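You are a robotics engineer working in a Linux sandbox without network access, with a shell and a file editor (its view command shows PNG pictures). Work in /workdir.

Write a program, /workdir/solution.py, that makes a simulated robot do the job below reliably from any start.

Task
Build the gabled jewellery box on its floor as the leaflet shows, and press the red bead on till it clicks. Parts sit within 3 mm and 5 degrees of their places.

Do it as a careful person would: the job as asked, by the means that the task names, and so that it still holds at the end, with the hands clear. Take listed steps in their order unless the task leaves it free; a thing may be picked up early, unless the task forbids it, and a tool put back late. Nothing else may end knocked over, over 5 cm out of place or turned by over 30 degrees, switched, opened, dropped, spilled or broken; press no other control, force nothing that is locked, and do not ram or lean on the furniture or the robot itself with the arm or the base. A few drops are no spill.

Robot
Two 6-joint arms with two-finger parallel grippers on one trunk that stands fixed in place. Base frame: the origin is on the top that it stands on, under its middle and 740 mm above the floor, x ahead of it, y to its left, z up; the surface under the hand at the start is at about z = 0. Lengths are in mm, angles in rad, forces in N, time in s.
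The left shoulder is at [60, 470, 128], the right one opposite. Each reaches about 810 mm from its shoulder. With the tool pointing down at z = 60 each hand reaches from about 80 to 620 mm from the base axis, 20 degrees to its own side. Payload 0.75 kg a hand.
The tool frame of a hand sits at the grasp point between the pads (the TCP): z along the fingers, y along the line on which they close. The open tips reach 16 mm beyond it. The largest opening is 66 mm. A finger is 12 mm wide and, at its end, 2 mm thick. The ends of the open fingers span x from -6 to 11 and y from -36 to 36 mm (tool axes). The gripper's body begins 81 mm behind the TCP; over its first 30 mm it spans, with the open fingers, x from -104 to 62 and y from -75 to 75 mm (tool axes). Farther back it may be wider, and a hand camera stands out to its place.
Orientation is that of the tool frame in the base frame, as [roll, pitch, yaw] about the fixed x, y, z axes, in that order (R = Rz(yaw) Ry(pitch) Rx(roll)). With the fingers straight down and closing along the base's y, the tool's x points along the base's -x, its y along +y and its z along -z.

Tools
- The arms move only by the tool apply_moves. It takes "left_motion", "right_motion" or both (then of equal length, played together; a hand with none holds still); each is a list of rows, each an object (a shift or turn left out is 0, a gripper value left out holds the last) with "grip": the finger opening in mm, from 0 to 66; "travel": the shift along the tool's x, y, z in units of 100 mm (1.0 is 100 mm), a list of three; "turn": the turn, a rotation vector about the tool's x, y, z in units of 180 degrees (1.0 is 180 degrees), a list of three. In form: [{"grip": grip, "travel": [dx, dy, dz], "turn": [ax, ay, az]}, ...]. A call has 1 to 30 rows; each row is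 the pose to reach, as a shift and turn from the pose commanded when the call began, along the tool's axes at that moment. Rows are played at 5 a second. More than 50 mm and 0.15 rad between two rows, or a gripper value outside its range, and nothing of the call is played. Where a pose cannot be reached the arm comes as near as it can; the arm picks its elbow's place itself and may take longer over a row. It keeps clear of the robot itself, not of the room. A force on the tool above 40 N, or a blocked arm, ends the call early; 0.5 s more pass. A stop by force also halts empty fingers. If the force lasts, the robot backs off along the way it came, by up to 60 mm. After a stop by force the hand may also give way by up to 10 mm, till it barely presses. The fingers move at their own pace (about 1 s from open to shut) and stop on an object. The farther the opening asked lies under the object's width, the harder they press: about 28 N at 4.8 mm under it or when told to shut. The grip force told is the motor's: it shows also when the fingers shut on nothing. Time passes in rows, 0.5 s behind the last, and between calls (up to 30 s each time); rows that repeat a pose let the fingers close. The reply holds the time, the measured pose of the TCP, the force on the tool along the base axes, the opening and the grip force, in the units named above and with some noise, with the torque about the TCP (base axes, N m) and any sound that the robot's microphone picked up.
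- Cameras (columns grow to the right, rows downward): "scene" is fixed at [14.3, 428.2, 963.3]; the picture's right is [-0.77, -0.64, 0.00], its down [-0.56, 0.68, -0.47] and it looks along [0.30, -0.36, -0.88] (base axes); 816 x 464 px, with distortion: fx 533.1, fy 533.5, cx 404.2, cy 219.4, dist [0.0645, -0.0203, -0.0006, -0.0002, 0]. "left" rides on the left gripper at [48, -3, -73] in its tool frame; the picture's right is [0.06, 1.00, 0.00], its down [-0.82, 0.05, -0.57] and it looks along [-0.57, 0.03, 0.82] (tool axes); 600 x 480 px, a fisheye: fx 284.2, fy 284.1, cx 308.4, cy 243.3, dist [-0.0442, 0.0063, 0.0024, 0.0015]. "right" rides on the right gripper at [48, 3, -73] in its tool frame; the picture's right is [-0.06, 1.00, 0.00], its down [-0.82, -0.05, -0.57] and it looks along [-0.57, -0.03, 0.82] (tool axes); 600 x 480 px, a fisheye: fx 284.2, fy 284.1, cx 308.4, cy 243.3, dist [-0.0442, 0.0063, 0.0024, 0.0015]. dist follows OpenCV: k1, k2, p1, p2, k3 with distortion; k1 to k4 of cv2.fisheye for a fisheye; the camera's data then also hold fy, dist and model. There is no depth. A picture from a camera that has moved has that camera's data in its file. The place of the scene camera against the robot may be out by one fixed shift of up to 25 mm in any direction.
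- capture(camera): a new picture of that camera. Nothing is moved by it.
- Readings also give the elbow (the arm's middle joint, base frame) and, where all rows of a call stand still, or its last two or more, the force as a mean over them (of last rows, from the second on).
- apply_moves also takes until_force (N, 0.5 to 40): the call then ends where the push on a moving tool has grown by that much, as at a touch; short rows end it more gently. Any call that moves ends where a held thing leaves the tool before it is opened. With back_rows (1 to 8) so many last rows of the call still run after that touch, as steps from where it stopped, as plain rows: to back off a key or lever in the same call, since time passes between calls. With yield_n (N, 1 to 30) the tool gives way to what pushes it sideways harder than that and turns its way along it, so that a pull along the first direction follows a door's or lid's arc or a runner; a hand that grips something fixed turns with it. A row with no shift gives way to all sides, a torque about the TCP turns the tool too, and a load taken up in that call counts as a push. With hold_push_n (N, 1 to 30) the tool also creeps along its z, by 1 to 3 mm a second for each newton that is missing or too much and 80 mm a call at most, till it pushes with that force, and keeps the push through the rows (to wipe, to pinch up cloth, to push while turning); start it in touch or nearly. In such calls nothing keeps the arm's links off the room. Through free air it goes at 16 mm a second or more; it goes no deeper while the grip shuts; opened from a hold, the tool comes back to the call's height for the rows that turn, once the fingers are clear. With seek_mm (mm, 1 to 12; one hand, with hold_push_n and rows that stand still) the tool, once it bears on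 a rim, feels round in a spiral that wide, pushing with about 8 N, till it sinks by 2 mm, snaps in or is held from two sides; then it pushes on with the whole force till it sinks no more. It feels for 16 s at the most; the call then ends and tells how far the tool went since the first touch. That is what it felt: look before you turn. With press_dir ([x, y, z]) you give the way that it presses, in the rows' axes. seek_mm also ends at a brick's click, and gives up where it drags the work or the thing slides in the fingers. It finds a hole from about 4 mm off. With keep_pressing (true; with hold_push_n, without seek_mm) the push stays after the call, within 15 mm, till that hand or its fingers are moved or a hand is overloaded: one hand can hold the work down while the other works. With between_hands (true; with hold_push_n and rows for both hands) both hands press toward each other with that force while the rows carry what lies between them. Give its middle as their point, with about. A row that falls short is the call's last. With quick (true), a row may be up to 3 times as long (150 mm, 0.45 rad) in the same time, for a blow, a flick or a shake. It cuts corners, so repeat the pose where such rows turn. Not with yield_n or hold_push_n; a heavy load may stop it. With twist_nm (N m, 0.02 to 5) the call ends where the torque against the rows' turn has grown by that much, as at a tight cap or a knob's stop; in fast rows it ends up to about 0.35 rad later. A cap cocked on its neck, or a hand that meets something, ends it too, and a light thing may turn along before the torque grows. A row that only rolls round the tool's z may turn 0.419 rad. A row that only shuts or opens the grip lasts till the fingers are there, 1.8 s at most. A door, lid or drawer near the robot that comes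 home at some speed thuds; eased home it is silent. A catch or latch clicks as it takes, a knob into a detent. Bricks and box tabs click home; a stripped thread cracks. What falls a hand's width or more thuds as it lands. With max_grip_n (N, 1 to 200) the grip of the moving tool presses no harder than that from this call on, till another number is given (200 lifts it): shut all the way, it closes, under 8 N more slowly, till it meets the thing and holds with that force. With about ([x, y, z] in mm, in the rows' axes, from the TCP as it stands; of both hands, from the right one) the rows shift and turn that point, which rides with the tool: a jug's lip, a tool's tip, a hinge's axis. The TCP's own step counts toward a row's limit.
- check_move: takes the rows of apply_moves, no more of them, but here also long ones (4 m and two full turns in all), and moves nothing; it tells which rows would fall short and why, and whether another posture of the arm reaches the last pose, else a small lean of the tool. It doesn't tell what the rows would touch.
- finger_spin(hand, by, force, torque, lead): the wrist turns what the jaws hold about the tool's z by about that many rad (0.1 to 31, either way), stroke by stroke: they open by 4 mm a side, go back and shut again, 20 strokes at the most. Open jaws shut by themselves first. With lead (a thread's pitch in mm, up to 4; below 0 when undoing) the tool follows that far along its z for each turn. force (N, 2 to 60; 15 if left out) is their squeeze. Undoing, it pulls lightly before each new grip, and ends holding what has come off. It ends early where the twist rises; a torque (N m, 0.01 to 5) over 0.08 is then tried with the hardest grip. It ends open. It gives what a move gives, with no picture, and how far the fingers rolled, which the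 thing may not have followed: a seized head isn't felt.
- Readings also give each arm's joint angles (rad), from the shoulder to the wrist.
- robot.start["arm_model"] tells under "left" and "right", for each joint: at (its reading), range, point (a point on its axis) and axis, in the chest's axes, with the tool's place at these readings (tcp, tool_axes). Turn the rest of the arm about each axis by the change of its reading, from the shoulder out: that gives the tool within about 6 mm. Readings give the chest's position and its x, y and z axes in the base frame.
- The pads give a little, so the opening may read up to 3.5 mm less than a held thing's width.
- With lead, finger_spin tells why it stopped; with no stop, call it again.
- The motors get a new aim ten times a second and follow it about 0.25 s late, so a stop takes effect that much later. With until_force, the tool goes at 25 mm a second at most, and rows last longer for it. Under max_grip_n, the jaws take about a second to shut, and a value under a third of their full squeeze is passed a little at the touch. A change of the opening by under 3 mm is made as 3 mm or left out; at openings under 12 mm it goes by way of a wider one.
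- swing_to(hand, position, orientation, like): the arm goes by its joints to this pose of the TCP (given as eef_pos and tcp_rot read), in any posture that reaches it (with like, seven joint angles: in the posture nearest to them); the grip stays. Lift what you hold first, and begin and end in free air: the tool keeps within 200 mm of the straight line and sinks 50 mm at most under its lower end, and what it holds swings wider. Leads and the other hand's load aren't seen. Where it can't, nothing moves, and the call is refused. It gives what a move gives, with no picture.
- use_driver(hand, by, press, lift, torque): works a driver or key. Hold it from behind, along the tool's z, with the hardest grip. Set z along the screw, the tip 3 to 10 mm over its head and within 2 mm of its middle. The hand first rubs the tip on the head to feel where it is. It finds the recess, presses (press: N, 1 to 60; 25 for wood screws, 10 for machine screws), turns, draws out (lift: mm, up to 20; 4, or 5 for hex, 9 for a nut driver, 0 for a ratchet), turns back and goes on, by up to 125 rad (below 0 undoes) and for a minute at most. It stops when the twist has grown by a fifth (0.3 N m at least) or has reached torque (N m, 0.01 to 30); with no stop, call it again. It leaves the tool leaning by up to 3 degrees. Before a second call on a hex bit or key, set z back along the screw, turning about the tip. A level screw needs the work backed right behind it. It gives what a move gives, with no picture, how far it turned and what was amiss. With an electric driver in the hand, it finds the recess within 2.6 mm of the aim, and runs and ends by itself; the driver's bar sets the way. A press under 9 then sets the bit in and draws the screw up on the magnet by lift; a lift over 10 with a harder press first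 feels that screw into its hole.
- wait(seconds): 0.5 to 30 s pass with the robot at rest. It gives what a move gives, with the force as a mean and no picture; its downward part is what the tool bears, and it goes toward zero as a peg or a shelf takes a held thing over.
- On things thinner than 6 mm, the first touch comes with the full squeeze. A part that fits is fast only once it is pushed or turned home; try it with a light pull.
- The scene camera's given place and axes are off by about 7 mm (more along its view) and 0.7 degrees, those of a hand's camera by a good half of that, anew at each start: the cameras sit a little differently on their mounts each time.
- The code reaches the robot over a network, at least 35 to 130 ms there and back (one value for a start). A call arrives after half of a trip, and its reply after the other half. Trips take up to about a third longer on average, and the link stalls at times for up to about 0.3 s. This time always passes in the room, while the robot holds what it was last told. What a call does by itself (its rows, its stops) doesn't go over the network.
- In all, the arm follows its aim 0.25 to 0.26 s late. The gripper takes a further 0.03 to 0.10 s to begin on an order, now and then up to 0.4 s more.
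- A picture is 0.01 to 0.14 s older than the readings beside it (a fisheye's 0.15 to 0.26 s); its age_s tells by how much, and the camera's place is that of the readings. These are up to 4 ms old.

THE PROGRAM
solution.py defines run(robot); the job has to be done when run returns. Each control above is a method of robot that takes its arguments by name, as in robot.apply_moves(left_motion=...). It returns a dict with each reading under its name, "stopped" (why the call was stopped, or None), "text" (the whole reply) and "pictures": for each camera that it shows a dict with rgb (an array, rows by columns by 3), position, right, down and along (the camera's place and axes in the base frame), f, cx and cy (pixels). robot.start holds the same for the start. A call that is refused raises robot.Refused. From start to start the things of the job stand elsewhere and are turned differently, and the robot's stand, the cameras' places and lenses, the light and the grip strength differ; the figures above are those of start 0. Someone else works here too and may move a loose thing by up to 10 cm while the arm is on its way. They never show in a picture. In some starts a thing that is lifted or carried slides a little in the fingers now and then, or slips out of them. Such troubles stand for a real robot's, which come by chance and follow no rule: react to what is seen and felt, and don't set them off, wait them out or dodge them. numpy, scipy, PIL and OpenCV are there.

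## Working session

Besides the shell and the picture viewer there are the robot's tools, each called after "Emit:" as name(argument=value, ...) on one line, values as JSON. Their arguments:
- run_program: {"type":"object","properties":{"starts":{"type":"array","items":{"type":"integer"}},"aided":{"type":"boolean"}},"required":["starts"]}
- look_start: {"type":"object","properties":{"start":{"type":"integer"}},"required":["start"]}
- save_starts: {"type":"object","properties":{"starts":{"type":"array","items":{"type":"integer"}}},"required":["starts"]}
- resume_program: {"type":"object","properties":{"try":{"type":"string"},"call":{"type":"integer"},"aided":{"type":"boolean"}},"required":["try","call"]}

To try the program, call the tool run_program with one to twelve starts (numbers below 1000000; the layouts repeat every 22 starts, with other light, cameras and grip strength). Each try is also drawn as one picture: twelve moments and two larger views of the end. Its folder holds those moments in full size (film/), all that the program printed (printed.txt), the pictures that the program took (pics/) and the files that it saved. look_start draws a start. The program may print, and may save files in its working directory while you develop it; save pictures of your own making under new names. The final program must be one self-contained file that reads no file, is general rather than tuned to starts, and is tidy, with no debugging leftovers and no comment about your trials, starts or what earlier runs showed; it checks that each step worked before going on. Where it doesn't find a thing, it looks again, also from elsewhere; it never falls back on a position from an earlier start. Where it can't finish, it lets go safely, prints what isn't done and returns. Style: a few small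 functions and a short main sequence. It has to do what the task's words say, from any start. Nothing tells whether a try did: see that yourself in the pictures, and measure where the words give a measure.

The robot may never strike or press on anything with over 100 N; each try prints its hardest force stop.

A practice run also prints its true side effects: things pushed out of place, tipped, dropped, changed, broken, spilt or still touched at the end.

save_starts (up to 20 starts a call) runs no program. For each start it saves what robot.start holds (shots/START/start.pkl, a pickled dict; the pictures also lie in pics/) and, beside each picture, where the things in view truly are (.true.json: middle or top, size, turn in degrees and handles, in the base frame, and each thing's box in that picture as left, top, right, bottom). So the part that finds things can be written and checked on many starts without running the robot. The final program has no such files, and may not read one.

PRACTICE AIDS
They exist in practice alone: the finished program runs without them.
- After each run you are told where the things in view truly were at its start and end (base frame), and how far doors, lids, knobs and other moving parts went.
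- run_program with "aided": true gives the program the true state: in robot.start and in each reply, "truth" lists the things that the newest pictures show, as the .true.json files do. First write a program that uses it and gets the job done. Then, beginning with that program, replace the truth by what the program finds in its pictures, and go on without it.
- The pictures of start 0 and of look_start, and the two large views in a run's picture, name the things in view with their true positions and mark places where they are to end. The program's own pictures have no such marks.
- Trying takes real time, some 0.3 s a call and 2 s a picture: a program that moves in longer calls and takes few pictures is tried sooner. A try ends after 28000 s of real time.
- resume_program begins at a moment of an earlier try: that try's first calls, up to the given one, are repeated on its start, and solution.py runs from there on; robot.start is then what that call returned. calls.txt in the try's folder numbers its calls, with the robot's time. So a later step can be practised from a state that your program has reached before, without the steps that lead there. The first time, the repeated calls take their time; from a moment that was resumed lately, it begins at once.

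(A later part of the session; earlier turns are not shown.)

```bash
cd /workdir && cat src/10_geom.py src/20_kit.py
```

```text
"""Builds the gabled jewellery box and presses its bead on.

The world frame is that of the kit: its origin lies on the table under the middle of the box's floor.
Each arm calibrates itself against the kit, and each part is measured in the fingers by both hand
cameras before it is put in. Lengths are in mm, angles in rad unless they are named degrees.
"""
import contextlib
import functools
import itertools

import cv2
import numpy as np
from numpy.linalg import inv, norm
from scipy.optimize import least_squares
from scipy.sparse.csgraph import dijkstra
from scipy.spatial import ConvexHull, cKDTree
from scipy.spatial.transform import Rotation

X, Y, Z = np.eye(3)
SIGNS = (-1, 1)
RANDOM = np.random.default_rng(0)


# ---------------------------------------------------------------- poses

def pose(R=np.eye(3), p=(0., 0., 0.)):
    R, p = np.asarray(R), np.asarray(p)
    T = np.zeros(np.broadcast_shapes(R.shape[:-2], p.shape[:-1]) + (4, 4))
    T[..., :3, :3], T[..., :3, 3], T[..., 3, 3] = R, p, 1
    return T


def shifted(T, d):
    return pose(p=d) @ T


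def spin(vector):
    vector = np.array(vector, float)
    return Rotation.from_rotvec(vector.reshape(-1, 3)).as_matrix().reshape(vector.shape + (3,))


def turn(axis, degrees):
    angle, cross = np.radians(degrees)[..., None, None], np.cross(np.eye(3), axis)
    return np.eye(3) + np.sin(angle) * cross + (1 - np.cos(angle)) * (cross @ cross)


def twist(x):
    """The pose for a shift and a rotation vector."""
    x = np.asarray(x, float)
    return pose(spin(x[..., 3:]), x[..., :3])


def untwist(T):
    vector = Rotation.from_matrix(T[..., :3, :3].reshape(-1, 3, 3)).as_rotvec()
    return np.concatenate([T[..., :3, 3], vector.reshape(T.shape[:-2] + (3,))], -1)


def apply(T, points):
    return points @ np.swapaxes(T[..., :3, :3], -1, -2) + T[..., None, :3, 3]


def unit(v):
    return v / (norm(v, axis=-1, keepdims=True) + 1e-12)


def thinned(points, spacing):
    return points[np.unique((points / spacing).round(), axis=0, return_index=True)[1]]


def gap_between(A, B):
    """Distance and angle in degrees between two poses."""
    x = untwist(inv(A) @ B)
    return norm(x[..., :3], axis=-1), np.degrees(norm(x[..., 3:], axis=-1))


def between(A, B, shares):
    """Poses along the straight way from A to B."""
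    x = np.multiply.outer(shares, untwist(inv(A) @ B))
    return A @ twist(x)


def pointing(azimuth, tilt):
    """A tool's axes, tilted from straight down toward an azimuth, with its camera underneath (degrees)."""
    return turn(Z, azimuth) @ turn(Y, -np.asarray(tilt)) @ np.diag([-1., 1., -1.])


# ---------------------------------------------------------------- shapes

MATERIALS = {'table': [(170, 172, 170), (170, 172, 170)], 'blue': [(84, 100, 114), (50, 42, 34)],
             'brown': [(138, 90, 60), (48, 25, 14)], 'pale': [(215, 188, 145), (118, 86, 52)],
             'red': [(165, 66, 56), (88, 30, 27)], 'dark': [(28, 22, 19), (10, 7, 6)],
             'felt': [(52, 13, 12), (40, 10, 9)], 'pine': [(170, 142, 112), (76, 62, 46)],
             'band': [(195, 135, 100), (108, 56, 31)], 'ivory': [(238, 228, 198), (170, 148, 110)],
             'ruby': [(180, 55, 50), (70, 16, 15)],
             'paper': [(170, 172, 170), (170, 172, 170)], 'ignored': [(35, 35, 33), (35, 35, 33)],
             'glare': [(190, 70, 65), (70, 16, 15)]}
KIND = {name: i for i, name in enumerate(MATERIALS)}
TOP_COLOURS, SIDE_COLOURS = np.swapaxes(np.array(list(MATERIALS.values()), float), 0, 1)


def shade(kind, normal):
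    """The colour that a material shows on a face with this normal."""
    up = np.clip(normal[..., 2:], 0, 1)
    return up * TOP_COLOURS[kind] + (1 - up) * SIDE_COLOURS[kind]


def block(*spans):
    """Corners of a block; a single number stands for a span from minus to plus that much."""
    return np.array(list(itertools.product(*[(-a, a) if np.isscalar(a) else a for a in spans])), float)


def lathe(*rings, sides=16):
    a = np.arange(sides) * 2 * np.pi / sides
    return np.vstack([np.c_[r * np.cos(a), r * np.sin(a), np.full(sides, z)] for r, z in rings])


def join(*corners):
    return np.vstack(corners)


class Shape:
    """A union of convex solids, each given as (material, corners)."""

    def __init__(self, solids, spacing=2.5):
        self.corners = np.vstack([corners for _, corners in solids])
        self.low, self.high = self.corners.min(0), self.corners.max(0)
        planes, kinds, edges, self.first, done = [], [], [], [], 0
        for material, corners in solids:
            faces = ConvexHull(corners).equations
            faces = faces[np.unique(faces.round(4) + 0., axis=0, return_index=True)[1]]
            on = np.abs(corners @ faces[:, :3].T + faces[:, 3]) < 1e-3
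            for i, j in itertools.combinations(range(len(corners)), 2):
                shared = np.flatnonzero(on[i] & on[j])
                if len(shared) == 2:
                    edges.append((done + i, done + j, *(len(planes) + shared)))
            self.first.append(len(planes))
            done += len(corners)
            kinds += [KIND[material]] * len(faces)
            planes += list(faces)
        self.planes, self.kinds, self.edges = np.array(planes), np.array(kinds), np.array(edges)
        self.solid = np.searchsorted(self.first, np.arange(len(planes)), 'right') - 1
        self.points, self.faces = self.skin(solids, spacing)

    def skin(self, solids, spacing):
        """Points spread evenly over the outer surface, and the faces that they lie on."""
        points, faces = [], []
        for f, plane in enumerate(self.planes):
            corners = solids[self.solid[f]][1]
            rim = corners[np.abs(corners @ plane[:3] + plane[3]) < 1e-3]
            centre = rim.mean(0)
            axes = np.linalg.svd(rim - centre)[2][:2]
            flat = (rim - centre) @ axes.T
            steps = [np.linspace(a + 0.2, b - 0.2, int((b - a) / spacing) + 2) for a, b in zip(flat.min(0), flat.max(0))]
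            grid = np.stack(np.meshgrid(*steps), -1).reshape(-1, 2) @ axes + centre
            own = self.planes[self.solid == self.solid[f]]
            grid = grid[(grid @ own[:, :3].T + own[:, 3]).max(1) < 0.01]
            grid = grid[self.depth(grid + 0.05 * plane[:3]) < 0]
            points.append(grid)
            faces += [f] * len(grid)
        return np.vstack(points), np.array(faces)

    def depth(self, points):
        """How deep points lie inside; negative outside."""
        heights = self.planes[:, :3] @ points.T + self.planes[:, 3:]
        return -np.maximum.reduceat(heights, self.first).min(0)

    def cast(self, origin, rays):
        """Distance and face at which rays from one point first meet the shape."""
        distance, face = np.full(len(rays), np.inf), np.zeros(len(rays), int)
        with np.errstate(divide='ignore', invalid='ignore'):
            a, b = (self.low - origin) / rays, (self.high - origin) / rays
            near = np.flatnonzero(np.maximum(np.minimum(a, b).max(1), 0) < np.maximum(a, b).min(1))
            if len(near):
                slope = self.planes[:, :3] @ rays[near].T
                t = -(self.planes[:, :3] @ origin + self.planes[:, 3])[:, None] / slope
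                entries = np.where(slope < 0, t, -np.inf)
                enter = np.maximum.reduceat(entries, self.first)
                leave = np.minimum.reduceat(np.where(slope >= 0, t, np.inf), self.first)
                enter = np.where((enter < leave) & (enter > 0), enter, np.inf)
                distance[near] = enter.min(0)
                face[near] = np.where(self.solid[:, None] == enter.argmin(0), entries, -np.inf).argmax(0)
        return distance, face


class Part:
    def __init__(self, kind, shape, T):
        self.kind, self.shape, self.T = kind, shape, T

    def points(self):
        return apply(self.T, self.shape.points)

    def middle(self):
        return apply(self.T, (self.shape.low + self.shape.high)[None] / 2)[0]


# ---------------------------------------------------------------- the kit

BOARD_TOP, FLOOR_TOP, FRAME_FOOT = 12., 28., 104.
BOARD_X, BOARD_Y = (-165, 135), (-420, 420)
CORNERS = [(i * 41., j * 80.) for j in SIGNS for i in (1, -1)]
HOLDERS = {'post': [(x, 382) for x in (-79, -21, 37, 95)],
           'long wall': [(-75, -205), (-133, -205)],
           'short wall': [(-75, -352), (-133, -352)],
           'gable': [(-5, -352), (70, -352)]}


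def board_solids():
    solids = [('blue', block(BOARD_X, BOARD_Y, (0, BOARD_TOP))), ('brown', block(56, 95, (12, FLOOR_TOP)))]
    solids += [('dark', block(5, 5, (27, 28.02)) + [x, y, 0]) for x, y in CORNERS]
    for s in SIGNS:
        solids += [('pine', block((s * 56.5, s * 65.5), 66.5, (12, 20))),
                   ('pine', block(39.4, (s * 95.5, s * 104.5), (12, 20)))]
    sizes = {'post': (11, 11), 'long wall': (8.8, 60), 'short wall': (8.8, 28.4), 'gable': (8.8, 21.4)}
    for kind, places in HOLDERS.items():
        solids += [('pine', block(*sizes[kind], (12, 23)) + [x, y, 0]) for x, y in places]
    return solids


def post_solids():
    """The origin lies under the shoulder; the grooves face -x and +y."""
    z = (0, 76)
    body = [block((-4, 8), (-8, 4), z), block((-8, -4), (-8, -3.25), z), block((3.25, 8), (4, 8), z),
            block((-8, -3.25), (3.25, 8), z)]
    return [('brown', corners) for corners in body] + [
        ('dark', block((-4.02, -3), 3.25, (0.1, 75.9))), ('dark', block(3.25, (3, 4.02), (0.1, 75.9))),
        ('pale', lathe((3, 76), (3, 82), (2, 83))),
        ('pale', join(block(4.4, 4.4, (-10, 0)), block(3.4, 3.4, (-11,))))]


def frame_solids():
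    solids = [('brown', block(57, 95, (0, 8))), ('pale', block(8, 59, (8, 24)))]
    solids += [('dark', block(4, 4, (7, 8.02)) + [x, y, 0]) for x, y in CORNERS]
    for s in SIGNS:
        solids += [('brown', block((s * 57, s * 51.7), 95, (8, 14.6))),
                   ('dark', block(16, (s * 59, s * 65), (7, 8.02))),
                   ('pale', block(12, (s * 65, s * 71), (8, 17)))]
        solids += [('brown', block((s * 51.7, s * 42), (e * 89, e * 95), (8, 14.6))) for e in SIGNS]
    return solids


def wall_solids(half):
    return [('pale', block(2.5, half, (0, 75)))] + [('band', block(2.52, half - 0.1, z)) for z in ((0.1, 5.5), (69.7, 74.9))]


def gable_solids():
    """The origin lies under the shoulder."""
    def plate(half, eave):
        return np.array([(s * half, y, z) for s in SIGNS for y, z in
                         [(43.5, 0), (43.5, eave), (3, 40.5 + eave), (-3, 40.5 + eave), (-43.5, eave), (-43.5, 0)]])
    return [('band', plate(2.5, 4.2)), ('pale', plate(2.52, 0.2)),
            ('pale', lathe((2.45, 44), (2.45, 57.3), (1.8, 58.3))), ('pale', block(2.5, 15, (-6.7, 0)))]


def panel_solids():
    """The eave, and the dormer's window, lie toward -x."""
    dormer = np.array([(x, y, z) for y in (-11, 11) for x, z in [(-17, 5), (22.7, 5), (2.9, 25)]])
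    window = np.array([(x + d, y, x + 22.3) for x in (-12, -2) for y in (-6, 6) for d in (0, 1)])
    return [('red', block(31, 88, (0, 5))), ('pale', dormer), ('dark', window)]


def insert_solids():
    solids = [('felt', block(36, 70, (0.1, 3))), ('brown', block(3.5, 66.7, (3, 52)))]
    for s in SIGNS:
        solids += [('pale', block((s * 37, s * 33.2), 70.5, (0, 26))),
                   ('pale', block(33.2, (s * 70.5, s * 66.7), (0, 26)))]
    return solids


def beam_solids():
    return [('brown', block(8.5, 88, (0, 10.6))), ('ivory', lathe((2.5, 10.6), (2.5, 20), (1.8, 21)))] + [
        ('dark', block(3, 3, (-0.02, 10.62)) + [0, s * 62, 0]) for s in SIGNS]


def bead_solids():
    """The glossy top shows glare rather than its colour."""
    return [('ruby', lathe((7.3, 0), (7.8, 9), (4.6, 14), sides=24)), ('glare', lathe((4.6, 14), (3.3, 16), sides=12)),
            ('pine', lathe((7.2, -0.01), (7.2, 0.1), sides=24)), ('dark', lathe((3, -0.02), (3, 1)))]


SHAPES = {'board': Shape(board_solids(), 4), 'post': Shape(post_solids()), 'frame': Shape(frame_solids()),
          'long wall': Shape(wall_solids(75)), 'short wall': Shape(wall_solids(36)),
          'gable': Shape(gable_solids()), 'panel': Shape(panel_solids()), 'insert': Shape(insert_solids()),
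          'beam': Shape(beam_solids()), 'bead': Shape(bead_solids(), 1.5),
          'leaflet': Shape([('paper', join(block((155, 280), (-230, 260), (0,)), block((263, 280), (-230, 260), (270,))))], 9)}
UNDERSIDES = {'post': [X, -X, Y, -Y], 'long wall': [X], 'short wall': [X], 'gable': [X], 'insert': [-Z, X, Y],
              'frame': [-Z, Z], 'panel': [-Z, (0.58, 0, 0.81), (-0.51, 0, 0.86)], 'beam': [-Z, X, Z], 'bead': [-Z, (1, 0, -0.055)]}
TWINS = {'panel': pose(turn(Z, 180)), 'beam': pose(turn(Y, 180), 10.6 * Z)}


def attitudes(kind):
    """Turns that leave a part lying steadily on a level top."""
    return [Rotation.align_vectors([-Z], [down])[0].as_matrix() for down in UNDERSIDES[kind]]


def at(x, y, z, degrees=0):
    return pose(turn(Z, degrees), (x, y, z))


def new_part(kind, T):
    return Part(kind, SHAPES[kind], T)


def ground(points):
    """Height of the table, the board or the floor under points."""
    x, y = points[..., 0], points[..., 1]
    on_board = (BOARD_X[0] < x) & (x < BOARD_X[1]) & (BOARD_Y[0] < y) & (y < BOARD_Y[1])
    return np.where((abs(x) < 56) & (abs(y) < 95), FLOOR_TOP, BOARD_TOP * on_board)


def standing_parts():
    """The board, the leaflet, and the parts that stand in the board's holders."""
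    heights = {'post': 24, 'long wall': 12, 'short wall': 12, 'gable': 18.7}
    held = [new_part(kind, at(x, y, heights[kind])) for kind, places in HOLDERS.items() for x, y in places]
    return [new_part('board', pose()), new_part('leaflet', pose())] + held


# ---------------------------------------------------------------- the gripper

FINGER = Shape([('ignored', join(block((-3.5, 8), (0, 3), (16,)), block((-23, 33), (2.5, 28), (-58,)))),
                ('ignored', block((-24, 33), (2.5, 36), (-85, -58)))], 4)
PALM = Shape([('ignored', block((-30, 32), 72, (-120, -81))), ('ignored', block((-104, -30), 26, (-135, -81))),
              ('ignored', block((32, 62), 11, (-100, -76))), ('ignored', block(32, 32, (-230, -120)))], 8)


def hand_parts(tool, gap):
    return [Part('robot', FINGER, tool @ pose(np.diag([1., s, 1.]), (0, s * gap / 2, 0))) for s in SIGNS] + [
        Part('robot', PALM, tool)]




# ---------------------------------------------------------------- the leaflet

SEATS = {'post': [(0, 0, 78)], 'frame': [(0, -62, 8), (0, 62, 8)], 'gable': [(0, 0, 58)], 'beam': [(0, 0, 21)]}
PLAY = {'post': (0.4, 0.4, 0.2, 0.003, 0.003, 0.03), 'frame': (1, 1, 0.3, 0.004, 0.004, 0.012),
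        'gable': (0.8, 0.8, 0.3, 0.005, 0.02, 0.015), 'beam': (1.5, 1.5, 1, 0.01, 0.04, 0.02)}
FITS = {'post': (4, -11, 1, 6), 'long wall': (75, 0, 0.6, 0), 'short wall': (36, 0, 0.6, 0), 'insert': (70, 0, 0.9, 0),
        'frame': (80, 0, 0.9, 5), 'gable': (15, -6.7, 0.8, 6), 'panel': (88, 0, 1, 0), 'beam': (62, 0, 0.7, 5),
        'bead': (3, 0, 0.8, 5)}


class Step:
    """One part's place. It enters from depth above it, between or onto the parts of the supporting steps."""

    def __init__(self, kind, T, depth, supports=(), turns=(0, 180)):
        self.kind, self.depth, self.supports, self.part, self.seat = kind, depth, supports, None, None
        self.goals = np.array([T @ at(0, 0, 0, degrees) for degrees in turns])
        half, level, self.slack, self.stir = FITS[kind]
        self.foot = np.array([(0, s * half, level) for s in SIGNS])

    def props(self):
        """The supporting parts, each with its pose at rest and the spread of that pose."""
        return {step.part: (step.seat, PLAY[step.kind]) for step in self.supports}

    def misses(self, part, T):
        """The ways from the two ends of a part's foot to where they lie in pose T."""
        return apply(T, self.foot) - apply(part.T, self.foot)

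    def offset(self):
        """The level shift and turn by which the supports' seats lie off their places."""
        if not self.supports:
            return pose()
        seats = [(np.array(SEATS[step.kind], float), step) for step in self.supports]
        wanted = np.vstack([apply(step.nearest_goal(), points) for points, step in seats]) @ [1, 1j, 0]
        found = np.vstack([apply(step.part.T, points) for points, step in seats]) @ [1, 1j, 0]
        angle = np.angle(np.vdot(wanted - wanted.mean(), found - found.mean()))
        shift = found.mean() - wanted.mean() * np.exp(1j * angle)
        return at(shift.real, shift.imag, 0, np.degrees(angle))

    def nearest_goal(self):
        return self.goals[gap_between(self.part.T, self.goals)[1].argmin()]


def instructions():
    posts = [Step('post', at(x, y, FLOOR_TOP, degrees), 11, turns=[0])
             for (x, y), degrees in zip(CORNERS, (0, -90, 90, 180))]
    walls = [Step('long wall', at(x, 0, FLOOR_TOP), 76, posts[k::2]) for k, x in enumerate((41, -41))]
    walls += [Step('short wall', at(0, y, FLOOR_TOP, 90), 76, posts[k:k + 2]) for k, y in ((2, 80), (0, -80))]
    insert = Step('insert', at(0, 0, FLOOR_TOP), 83, posts)
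    frame = Step('frame', at(0, 0, FRAME_FOOT), 8, posts)
    gables = [Step('gable', at(0, y, FRAME_FOOT + 8, 90), 17, [frame]) for y in (62, -62)]
    slope = pose(turn(Y, -45), (-25.3, 0, FRAME_FOOT + 29.9))
    panels = [Step('panel', at(0, 0, 0, degrees) @ slope, 8, [frame], [0]) for degrees in (180, 0)]
    beam = Step('beam', at(0, 0, FRAME_FOOT + 55.4), 10, gables)
    bead = Step('bead', at(0, 0, FRAME_FOOT + 66), 11, [beam], range(0, 360, 30))
    return posts + walls + [insert, frame] + gables + panels + [beam, bead]
```

```bash
cd /workdir && cat src/30_vision.py
```

```text
# ---------------------------------------------------------------- pictures

def features(rgb):
    """Two hues and a damped brightness, on a log scale."""
    r, g, b = np.moveaxis(np.log(np.asarray(rgb, np.float32) + 10), -1, 0)
    return np.stack([r - b, 2 * g - r - b, 0.1 * (r + g + b)], -1)


def picture_pose(picture):
    axes = np.array([picture['right'], picture['down'], picture['along']]).T
    return pose(Rotation.from_matrix(axes).as_matrix(), picture['position'])


class View:
    """A fisheye picture, the camera's pose with its spread (mm, rad), and the hands that are in the way."""

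    def __init__(self, picture, T, spread, hands):
        self.rgb = picture['rgb'].astype(np.float32)
        self.focus = np.array([picture['f'], picture['fy']])
        self.centre = np.array([picture['cx'], picture['cy']])
        self.lens = np.r_[picture['dist'][::-1], 1]
        self.T, self.expected, self.spread, self.hands = T, T, np.repeat(spread, 3), hands
        self.size = np.array(self.rgb.shape[1::-1])

    def project(self, points):
        """Pixels of points in the camera's frame."""
        r = norm(points[..., :2], axis=-1, keepdims=True) + 1e-9
        angle = np.arctan2(r, points[..., 2:])
        return self.centre + self.focus * points[..., :2] / r * angle * np.polyval(self.lens, np.minimum(angle ** 2, 2))

    def rays(self, pixels):
        """Directions in the world of the rays through pixels."""
        flat = (pixels - self.centre) / self.focus
        angle = r = norm(flat, axis=-1, keepdims=True) + 1e-9
        for _ in range(5):
            angle = r / np.polyval(self.lens, angle ** 2)
        return np.concatenate([flat / r * np.sin(angle), np.cos(angle)], -1) @ self.T[:3, :3].T

    def pixels(self, points):
        return self.project((points - self.T[:3, 3]) @ self.T[:3, :3])

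    def shows(self, pixels):
        inside = ((pixels > 5) & (pixels < self.size - 6)).all(-1)
        return inside & (norm(pixels - self.size / 2, axis=-1) < 288)

    def trace(self, parts, pixels):
        return trace(parts + self.hands, self.T[:3, 3], self.rays(pixels))


def trace(parts, origin, rays):
    """Distance, material and normal of what rays meet; the table if no part."""
    distance = origin[2] / np.maximum(-rays[:, 2], 0.02)
    kind, normal = np.zeros(len(rays), int), np.tile(Z, (len(rays), 1))
    for part in parts:
        R = part.T[:3, :3]
        reach, face = part.shape.cast((origin - part.T[:3, 3]) @ R, rays @ R)
        hit = reach < distance
        distance[hit], kind[hit] = reach[hit], part.shape.kinds[face[hit]]
        normal[hit] = part.shape.planes[face[hit], :3] @ R.T
    return distance, kind, normal


def surface(parts, spots):
    """Height and material of what lies uppermost at some spots."""
    above = 1e5 * Z
    distance, kind, _ = trace(parts, above, unit(spots * [1, 1, 0] - above))
    return above[2] + distance * unit(spots * [1, 1, 0] - above)[:, 2], kind


# ---------------------------------------------------------------- fitting edges

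def outline_points(view, part, spacing):
    """Points along a part's silhouette and creases, in its frame, with their edges' directions."""
    shape, eye = part.shape, (inv(part.T) @ view.T)[:3, 3]
    front = shape.planes[:, :3] @ eye + shape.planes[:, 3] > 0
    one, other = shape.edges[:, 2], shape.edges[:, 3]
    sharp = (shape.planes[one, :3] * shape.planes[other, :3]).sum(1) < 0.8
    edges = shape.edges[(front[one] ^ front[other]) | (front[one] & front[other] & sharp)]
    a, b = shape.corners[edges[:, 0]], shape.corners[edges[:, 1]]
    angle = norm(unit(a - eye) - unit(b - eye), axis=1)
    counts = np.clip(np.round(angle * view.focus[0] / spacing), 1, 60).astype(int)
    edge = np.repeat(np.arange(len(edges)), counts)
    share = (np.arange(len(edge)) - (np.cumsum(counts) - counts)[edge] + 0.5) / counts[edge]
    return a[edge] + share[:, None] * (b - a)[edge], unit(b - a)[edge]


def expected_edges(view, parts, used, free):
    """Where the model foretells a visible step in colour, and the colours on its two sides."""
    found = [outline_points(view, part, 3 if part in free else 6) for part in used]
    owner = np.repeat(np.arange(len(used)), [len(points) for points, _ in found])
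    local = np.vstack([points for points, _ in found])
    world = np.vstack([apply(part.T, points) for part, (points, _) in zip(used, found)])
    along = np.vstack([ways @ part.T[:3, :3].T for part, (_, ways) in zip(used, found)])
    pixel = view.pixels(world)
    seen = view.shows(pixel)
    owner, local, world, along, pixel = owner[seen], local[seen], world[seen], along[seen], pixel[seen]
    across = unit(view.pixels(world + 0.05 * along) - pixel)[:, ::-1] * [-1, 1]
    distance, kind, normal = view.trace(parts, np.vstack([pixel + k * across for k in (-0.05, 0.05, -2, 2)]))
    colour = features(shade(kind, normal)).reshape(4, -1, 3)
    good = np.abs(distance.reshape(4, -1)[:2].min(0) - norm(world - view.T[:3, 3], axis=1)) < 1
    good &= norm(colour[1] - colour[0], axis=1) > 0.12
    good &= (np.abs(colour[:2] - colour[2:]).sum(2) < 0.07).all(0)
    good &= kind.reshape(4, -1).max(0) < np.where(owner < len(used) - len(free), KIND['paper'], KIND['ignored'])
    edges = dict(owner=owner, local=local, pixel=pixel, across=across, before=colour[0], after=colour[1])
    return {name: values[good] for name, values in edges.items()}


def find_edges(view, edges, reach):
    """Searches across each foretold edge for its step in colour; adds the pixel found and a weight."""
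    half, across = 6, edges['across']
    offsets = np.arange(-reach - 3, reach + 3.01, 0.5)
    profile = 0
    for k in (-2, 0, 2):
        where = (edges['pixel'] + k * across[:, ::-1] * [1, -1])[:, None] + offsets[:, None] * across[:, None]
        profile = profile + cv2.remap(view.rgb, where.astype(np.float32), None, cv2.INTER_LINEAR) / 3
    total = np.concatenate([0 * profile[:, :1], np.cumsum(profile, 1)], 1)
    c = np.arange(half, len(offsets) - half)
    before = (total[:, c - 1] - total[:, c - half]) / (half - 1)
    after = (total[:, c + half + 1] - total[:, c + 2]) / (half - 1)
    seen_before, seen_after = features(before), features(after)
    step = (edges['after'] - edges['before'])[:, None]
    strength = ((seen_after - seen_before) * step).sum(2) / (step * step).sum(2)
    miss = (seen_before - edges['before'][:, None]) ** 2 + (seen_after - edges['after'][:, None]) ** 2
    score = np.clip(strength, 0, 1.5) * np.exp(-miss @ [4, 4, 2] - 0.3 * (offsets[c] / reach) ** 2)
    rows, best = np.arange(len(score)), score.argmax(1)
    slope = ((profile[:, 2:] - profile[:, :-2]) * (after - before)[rows, best][:, None]).sum(2)
    place = offsets[c][best]
    for _ in range(3):
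        weight = np.maximum(slope, 0) ** 2 * np.exp(-0.3 * (offsets[1:-1] - place[:, None]) ** 2) + 1e-9
        place = weight @ offsets[1:-1] / weight.sum(1)
    edges['found'] = edges['pixel'] + place[:, None] * across
    edges['weight'] = np.clip((score[rows, best] - 0.1) / 0.3, 0, 1)


def edge_errors(view, edges, used, frames):
    """Pixel errors of the edges, and their slopes against the camera's pose and each free part's."""
    poses = np.array([part.T for part in used])[edges['owner']]
    world = np.einsum('nij,nj->ni', poses[:, :3, :3], edges['local']) + poses[:, :3, 3]
    seen = apply(inv(view.T), world)
    pixel = view.project(seen)
    pull = np.stack([((view.project(seen + 0.01 * e) - pixel) * edges['across']).sum(1) * 100 for e in (X, Y, Z)], 1)
    slopes = [-np.c_[pull, np.cross(seen, pull)]]
    for part, frame in frames.items():
        own = pull @ view.T[:3, :3].T @ frame[:3, :3] * (edges['owner'] == used.index(part))[:, None]
        slopes.append(np.c_[own, np.cross(apply(inv(frame), world), own)])
    return ((pixel - edges['found']) * edges['across']).sum(1), np.hstack(slopes)


def fit(views, parts, free=None, reaches=(8, 5, 3), trusted=None):
    """Fits the cameras' poses, and those of the free parts, to the edges in the views.

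    free maps a part to a frame and its spread along and about that frame's axes. Gives, for each free part,
    the share of its edges that were found where the fit puts them.
    """
    free = free or {}
    used = [part for part in (trusted or parts) if part not in free] + list(free)
    starts = {part: inv(frame) @ part.T for part, (frame, _) in free.items()}
    prior = np.concatenate([view.spread for view in views] + [spread for _, spread in free.values()]) ** -2.
    x = np.zeros((len(views) + len(free), 6))
    x[:len(views)] = [untwist(inv(view.expected) @ view.T) for view in views]
    frames = {part: frame for part, (frame, _) in free.items()}
    for reach in reaches:
        for view in views:
            view.edges = expected_edges(view, parts, used, free)
            if len(view.edges['owner']):
                find_edges(view, view.edges, reach)
        for k in range(6):
            normal, pull = np.diag(prior), prior * x.ravel()
            for i, view in enumerate(views):
                view.information, view.edges['good'] = np.zeros((6, 6)), np.zeros(0, bool)
                if len(view.edges['owner']):
                    error, slopes = edge_errors(view, view.edges, used, frames)
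                    weight = 0.5 * view.edges['weight'] / (1 + (error / max(0.8, reach / 2 * 0.75 ** k)) ** 2) ** 2
                    own = np.r_[6 * i:6 * i + 6, 6 * len(views):x.size]
                    normal[np.ix_(own, own)] += (slopes.T * weight) @ slopes
                    pull[own] += slopes.T @ (weight * error)
                    still = weight * (view.edges['owner'] < len(used) - len(free))
                    view.information = (slopes[:, :6].T * still) @ slopes[:, :6]
                    view.edges['good'] = (np.abs(error) < 1.2) & (view.edges['weight'] > 0.25)
            x -= np.linalg.solve(normal, pull).reshape(-1, 6)
            for view, row in zip(views, x):
                view.T = view.expected @ twist(row)
            for part, row in zip(free, x[len(views):]):
                frames[part] = free[part][0] @ twist(row)
                part.T = frames[part] @ starts[part]
    for view in views:
        view.match = view.edges['good'].sum() / (len(view.edges['good']) + 20)
    owner, good = (np.concatenate([view.edges[name] for view in views]) for name in ('owner', 'good'))
    return [good[owner == used.index(part)].sum() / ((owner == used.index(part)).sum() + 5) for part in free]


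def locate_camera(view, parts, tries):
    """Fits a camera whose pose is known only roughly, from ever farther guesses till the edges agree."""
    guess, best = view.T, (0, view.T)
    for k in range(tries):
        x = RANDOM.standard_normal(6) * [25, 15, 5, 0.03, 0.03, 0.03] * min(k, 1 + k / 15)
        view.T = pose(spin(x[3:]) @ guess[:3, :3], guess[:3, 3] + x[:3])
        fit([view], parts, reaches=(30, 20, 12, 8, 5))
        best = max(best, (view.match, view.T), key=lambda tried: tried[0])
        if view.match > 0.62:
            break
    view.T = best[1]
    fit([view], parts, reaches=(5, 3))


# ---------------------------------------------------------------- searching by colour

def likeness(seen, expected):
    miss = (seen - expected) / np.float32([0.24, 0.16, 0.17])
    return np.log(np.exp(-0.5 * (miss * miss).sum(-1)) + 0.03)


class Evidence:
    """How much better a supposed surface explains the views' pixels than the known parts do."""

    STEP = 2

    def __init__(self, views, parts):
        self.views, self.parts, self.maps = views, list(parts), []
        for view in views:
            small = cv2.resize(view.rgb, None, fx=1 / self.STEP, fy=1 / self.STEP, interpolation=cv2.INTER_AREA)
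            pixels = (np.indices(small.shape[:2]).reshape(2, -1)[::-1].T + 0.5) * self.STEP - 0.5
            distance, kind, normal = view.trace(parts, pixels)
            seen = features(small).reshape(-1, 3)
            known = np.where(kind >= KIND['paper'], np.nan, likeness(seen, features(shade(kind, normal))))
            self.maps.append((seen, view.rays(pixels), distance, known))

    def covered(self, part):
        """For each view: its maps, the pixels that a part would cover, and the part's distance and likeness there."""
        for view, (seen, rays, distance, known) in zip(self.views, self.maps):
            reach, kind, normal = trace([part], view.T[:3, 3], rays)
            hit = reach < distance
            yield distance, known, hit, reach[hit], likeness(seen[hit], features(shade(kind[hit], normal[hit])))

    def gain(self, part):
        return sum(np.nansum(fitting - known[hit]) for _, known, hit, _, fitting in self.covered(part))

    def add(self, part):
        self.parts.append(part)
        for distance, known, hit, reach, fitting in self.covered(part):
            distance[hit], known[hit] = reach, fitting

    def weigh(self, points, kinds, normals):
        """The gain for each of some surface points, as a mean over the views that would show it."""
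        total, weight, expected = 0, 0.3, features(shade(kinds, normals))
        for view, (seen, _, distance, known) in zip(self.views, self.maps):
            pixel, back = view.pixels(points), view.T[:3, 3] - points
            cell = np.clip(pixel + 0.5, 0, view.size - 1).astype(int) // self.STEP @ [1, view.size[0] // self.STEP]
            reach, gain = norm(back, axis=-1), likeness(seen[cell], expected) - known[cell]
            size = np.maximum((back * normals).sum(-1), 0) / reach * np.minimum(250 / reach, 1)
            size = size * (view.shows(pixel) & (reach < distance[cell] + 6) & np.isfinite(gain))
            total, weight = total + np.nan_to_num(gain) * size, weight + size
        return total / weight

    def score(self, shape, poses, count):
        some = np.linspace(0, len(shape.points) - 1, count).astype(int)
        faces = shape.faces[some]
        normals = shape.planes[faces, :3] @ np.swapaxes(poses[:, :3, :3], 1, 2)
        return self.weigh(apply(poses, shape.points[some]), shape.kinds[faces], normals).mean(1)

    def climb(self, shape, frame, T, spread, rounds=8, tries=100):
        """The best pose near T by a random search that narrows; the spread is along and about a frame's axes."""
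        best, spread, own = np.zeros(6), np.array(spread, float), inv(frame) @ T
        for _ in range(rounds):
            x = best + spread * RANDOM.standard_normal((tries, 6))
            x[0] = best
            top = x[np.argsort(-self.score(shape, frame @ twist(x) @ own, 200))[:tries // 10]]
            best, spread = top[0], 0.5 * spread + 0.5 * top.std(0)
        return frame @ twist(best) @ own

    def spots(self, shape, spots, count=260):
        """Those of some places on the table that show a shape's main material, thinned out evenly."""
        height, kind = surface(self.parts, spots)
        spots = (spots + np.outer(height, Z))[(height < 30) & (kind != KIND['felt']) & (kind != KIND['pale'])]
        main = np.bincount(shape.kinds[shape.faces]).argmax()
        gain = self.weigh(spots + 7 * Z, main, Z)
        spots, spacing = spots[gain >= min(0.5, np.sort(gain)[-10])], 6
        while len(thinned(spots, spacing)) > count:
            spacing *= 1.1
        return thinned(spots, spacing)

    def guesses(self, shape, attitudes, spots):
        """The likeliest poses of a shape that lies at one of some spots in one of some attitudes."""
        spots, centred, found = self.spots(shape, spots), pose(p=-(shape.low + shape.high) / 2), []
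        for attitude, count in zip(attitudes, (3, 2, 2, 2)):
            lying = pose(turn(Z, np.arange(0, 360, 15)) @ attitude) @ centred
            poses = (pose(p=spots - apply(lying[0], shape.corners)[:, 2].min() * Z)[:, None] @ lying).reshape(-1, 4, 4)
            scores = self.score(shape, poses, 40)
            for _ in range(count):
                best = poses[scores.argmax()]
                found.append(best)
                away, turned = gap_between(best @ inv(centred), poses @ inv(centred))
                scores[(away < 20) & (turned < 50)] = -np.inf
        return found


TABLE = np.mgrid[-340:200:6, -480:480:6, 0:1].reshape(3, -1).T.astype(float)
NEARBY = np.mgrid[-18:19:3, -18:19:3, 0:1].reshape(3, -1).T.astype(float)


def own_frame(part):
    return pose(p=part.middle())


def best_views(views, part, parts, count=5):
    """The views that show most of a part."""
    points = part.points()[::len(part.shape.points) // 60]

    def worth(view):
        pixel, reach = view.pixels(points), norm(points - view.T[:3, 3], axis=1)
        return ((view.shows(pixel) & (view.trace(parts, pixel)[0] > reach - 8)) / reach).sum()
    return sorted(views, key=worth)[-count:]


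def plausibility(part, parts):
    """1 for a part that stands upright on something; less if it is overturned, 0 if it is buried or floats."""
    points = part.points()
    buried, gap = (ground(points) - points[:, 2]).max(), (points[:, 2] - surface(parts, points)[0]).min()
    return np.clip((5 - buried) / 2.5, 0, 1) * np.clip((8 - gap) / 4, 0, 1) * (1 if part.T[2, 2] > 0.9 else 0.97)


def search(kind, evidence, spots):
    """Looks for a loose part of this kind; gives the best find and its share of matching edges."""
    shape = SHAPES[kind]
    spread = np.array((5, 5, 1, 0.002, 0.002, 0.3) if kind == 'bead' else (6, 6, 4, 0.12, 0.12, 0.12))

    def refined(T):
        part = new_part(kind, T)
        quality, = fit(best_views(evidence.views, part, evidence.parts), evidence.parts + [part],
                       {part: (own_frame(part), spread)}, (8, 5, 3))
        return evidence.gain(part) * plausibility(part, evidence.parts), quality, part

    def best_near(poses, *finds):
        finds += tuple(refined(evidence.climb(shape, own_frame(new_part(kind, T)), T, 1.3 * spread)) for T in poses)
        return max(finds, key=lambda find: find[0] * min(find[1], 0.7))

    find = best_near(evidence.guesses(shape, attitudes(kind), spots))
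    gain, quality, part = best_near([find[2].T] * 2, find)
    if kind in TWINS:
        twin = new_part(kind, part.T @ TWINS[kind])
        if evidence.gain(twin) * plausibility(twin, evidence.parts) > gain:
            gain, quality, part = refined(twin.T)
    return part, quality if gain > 0 else 0
```

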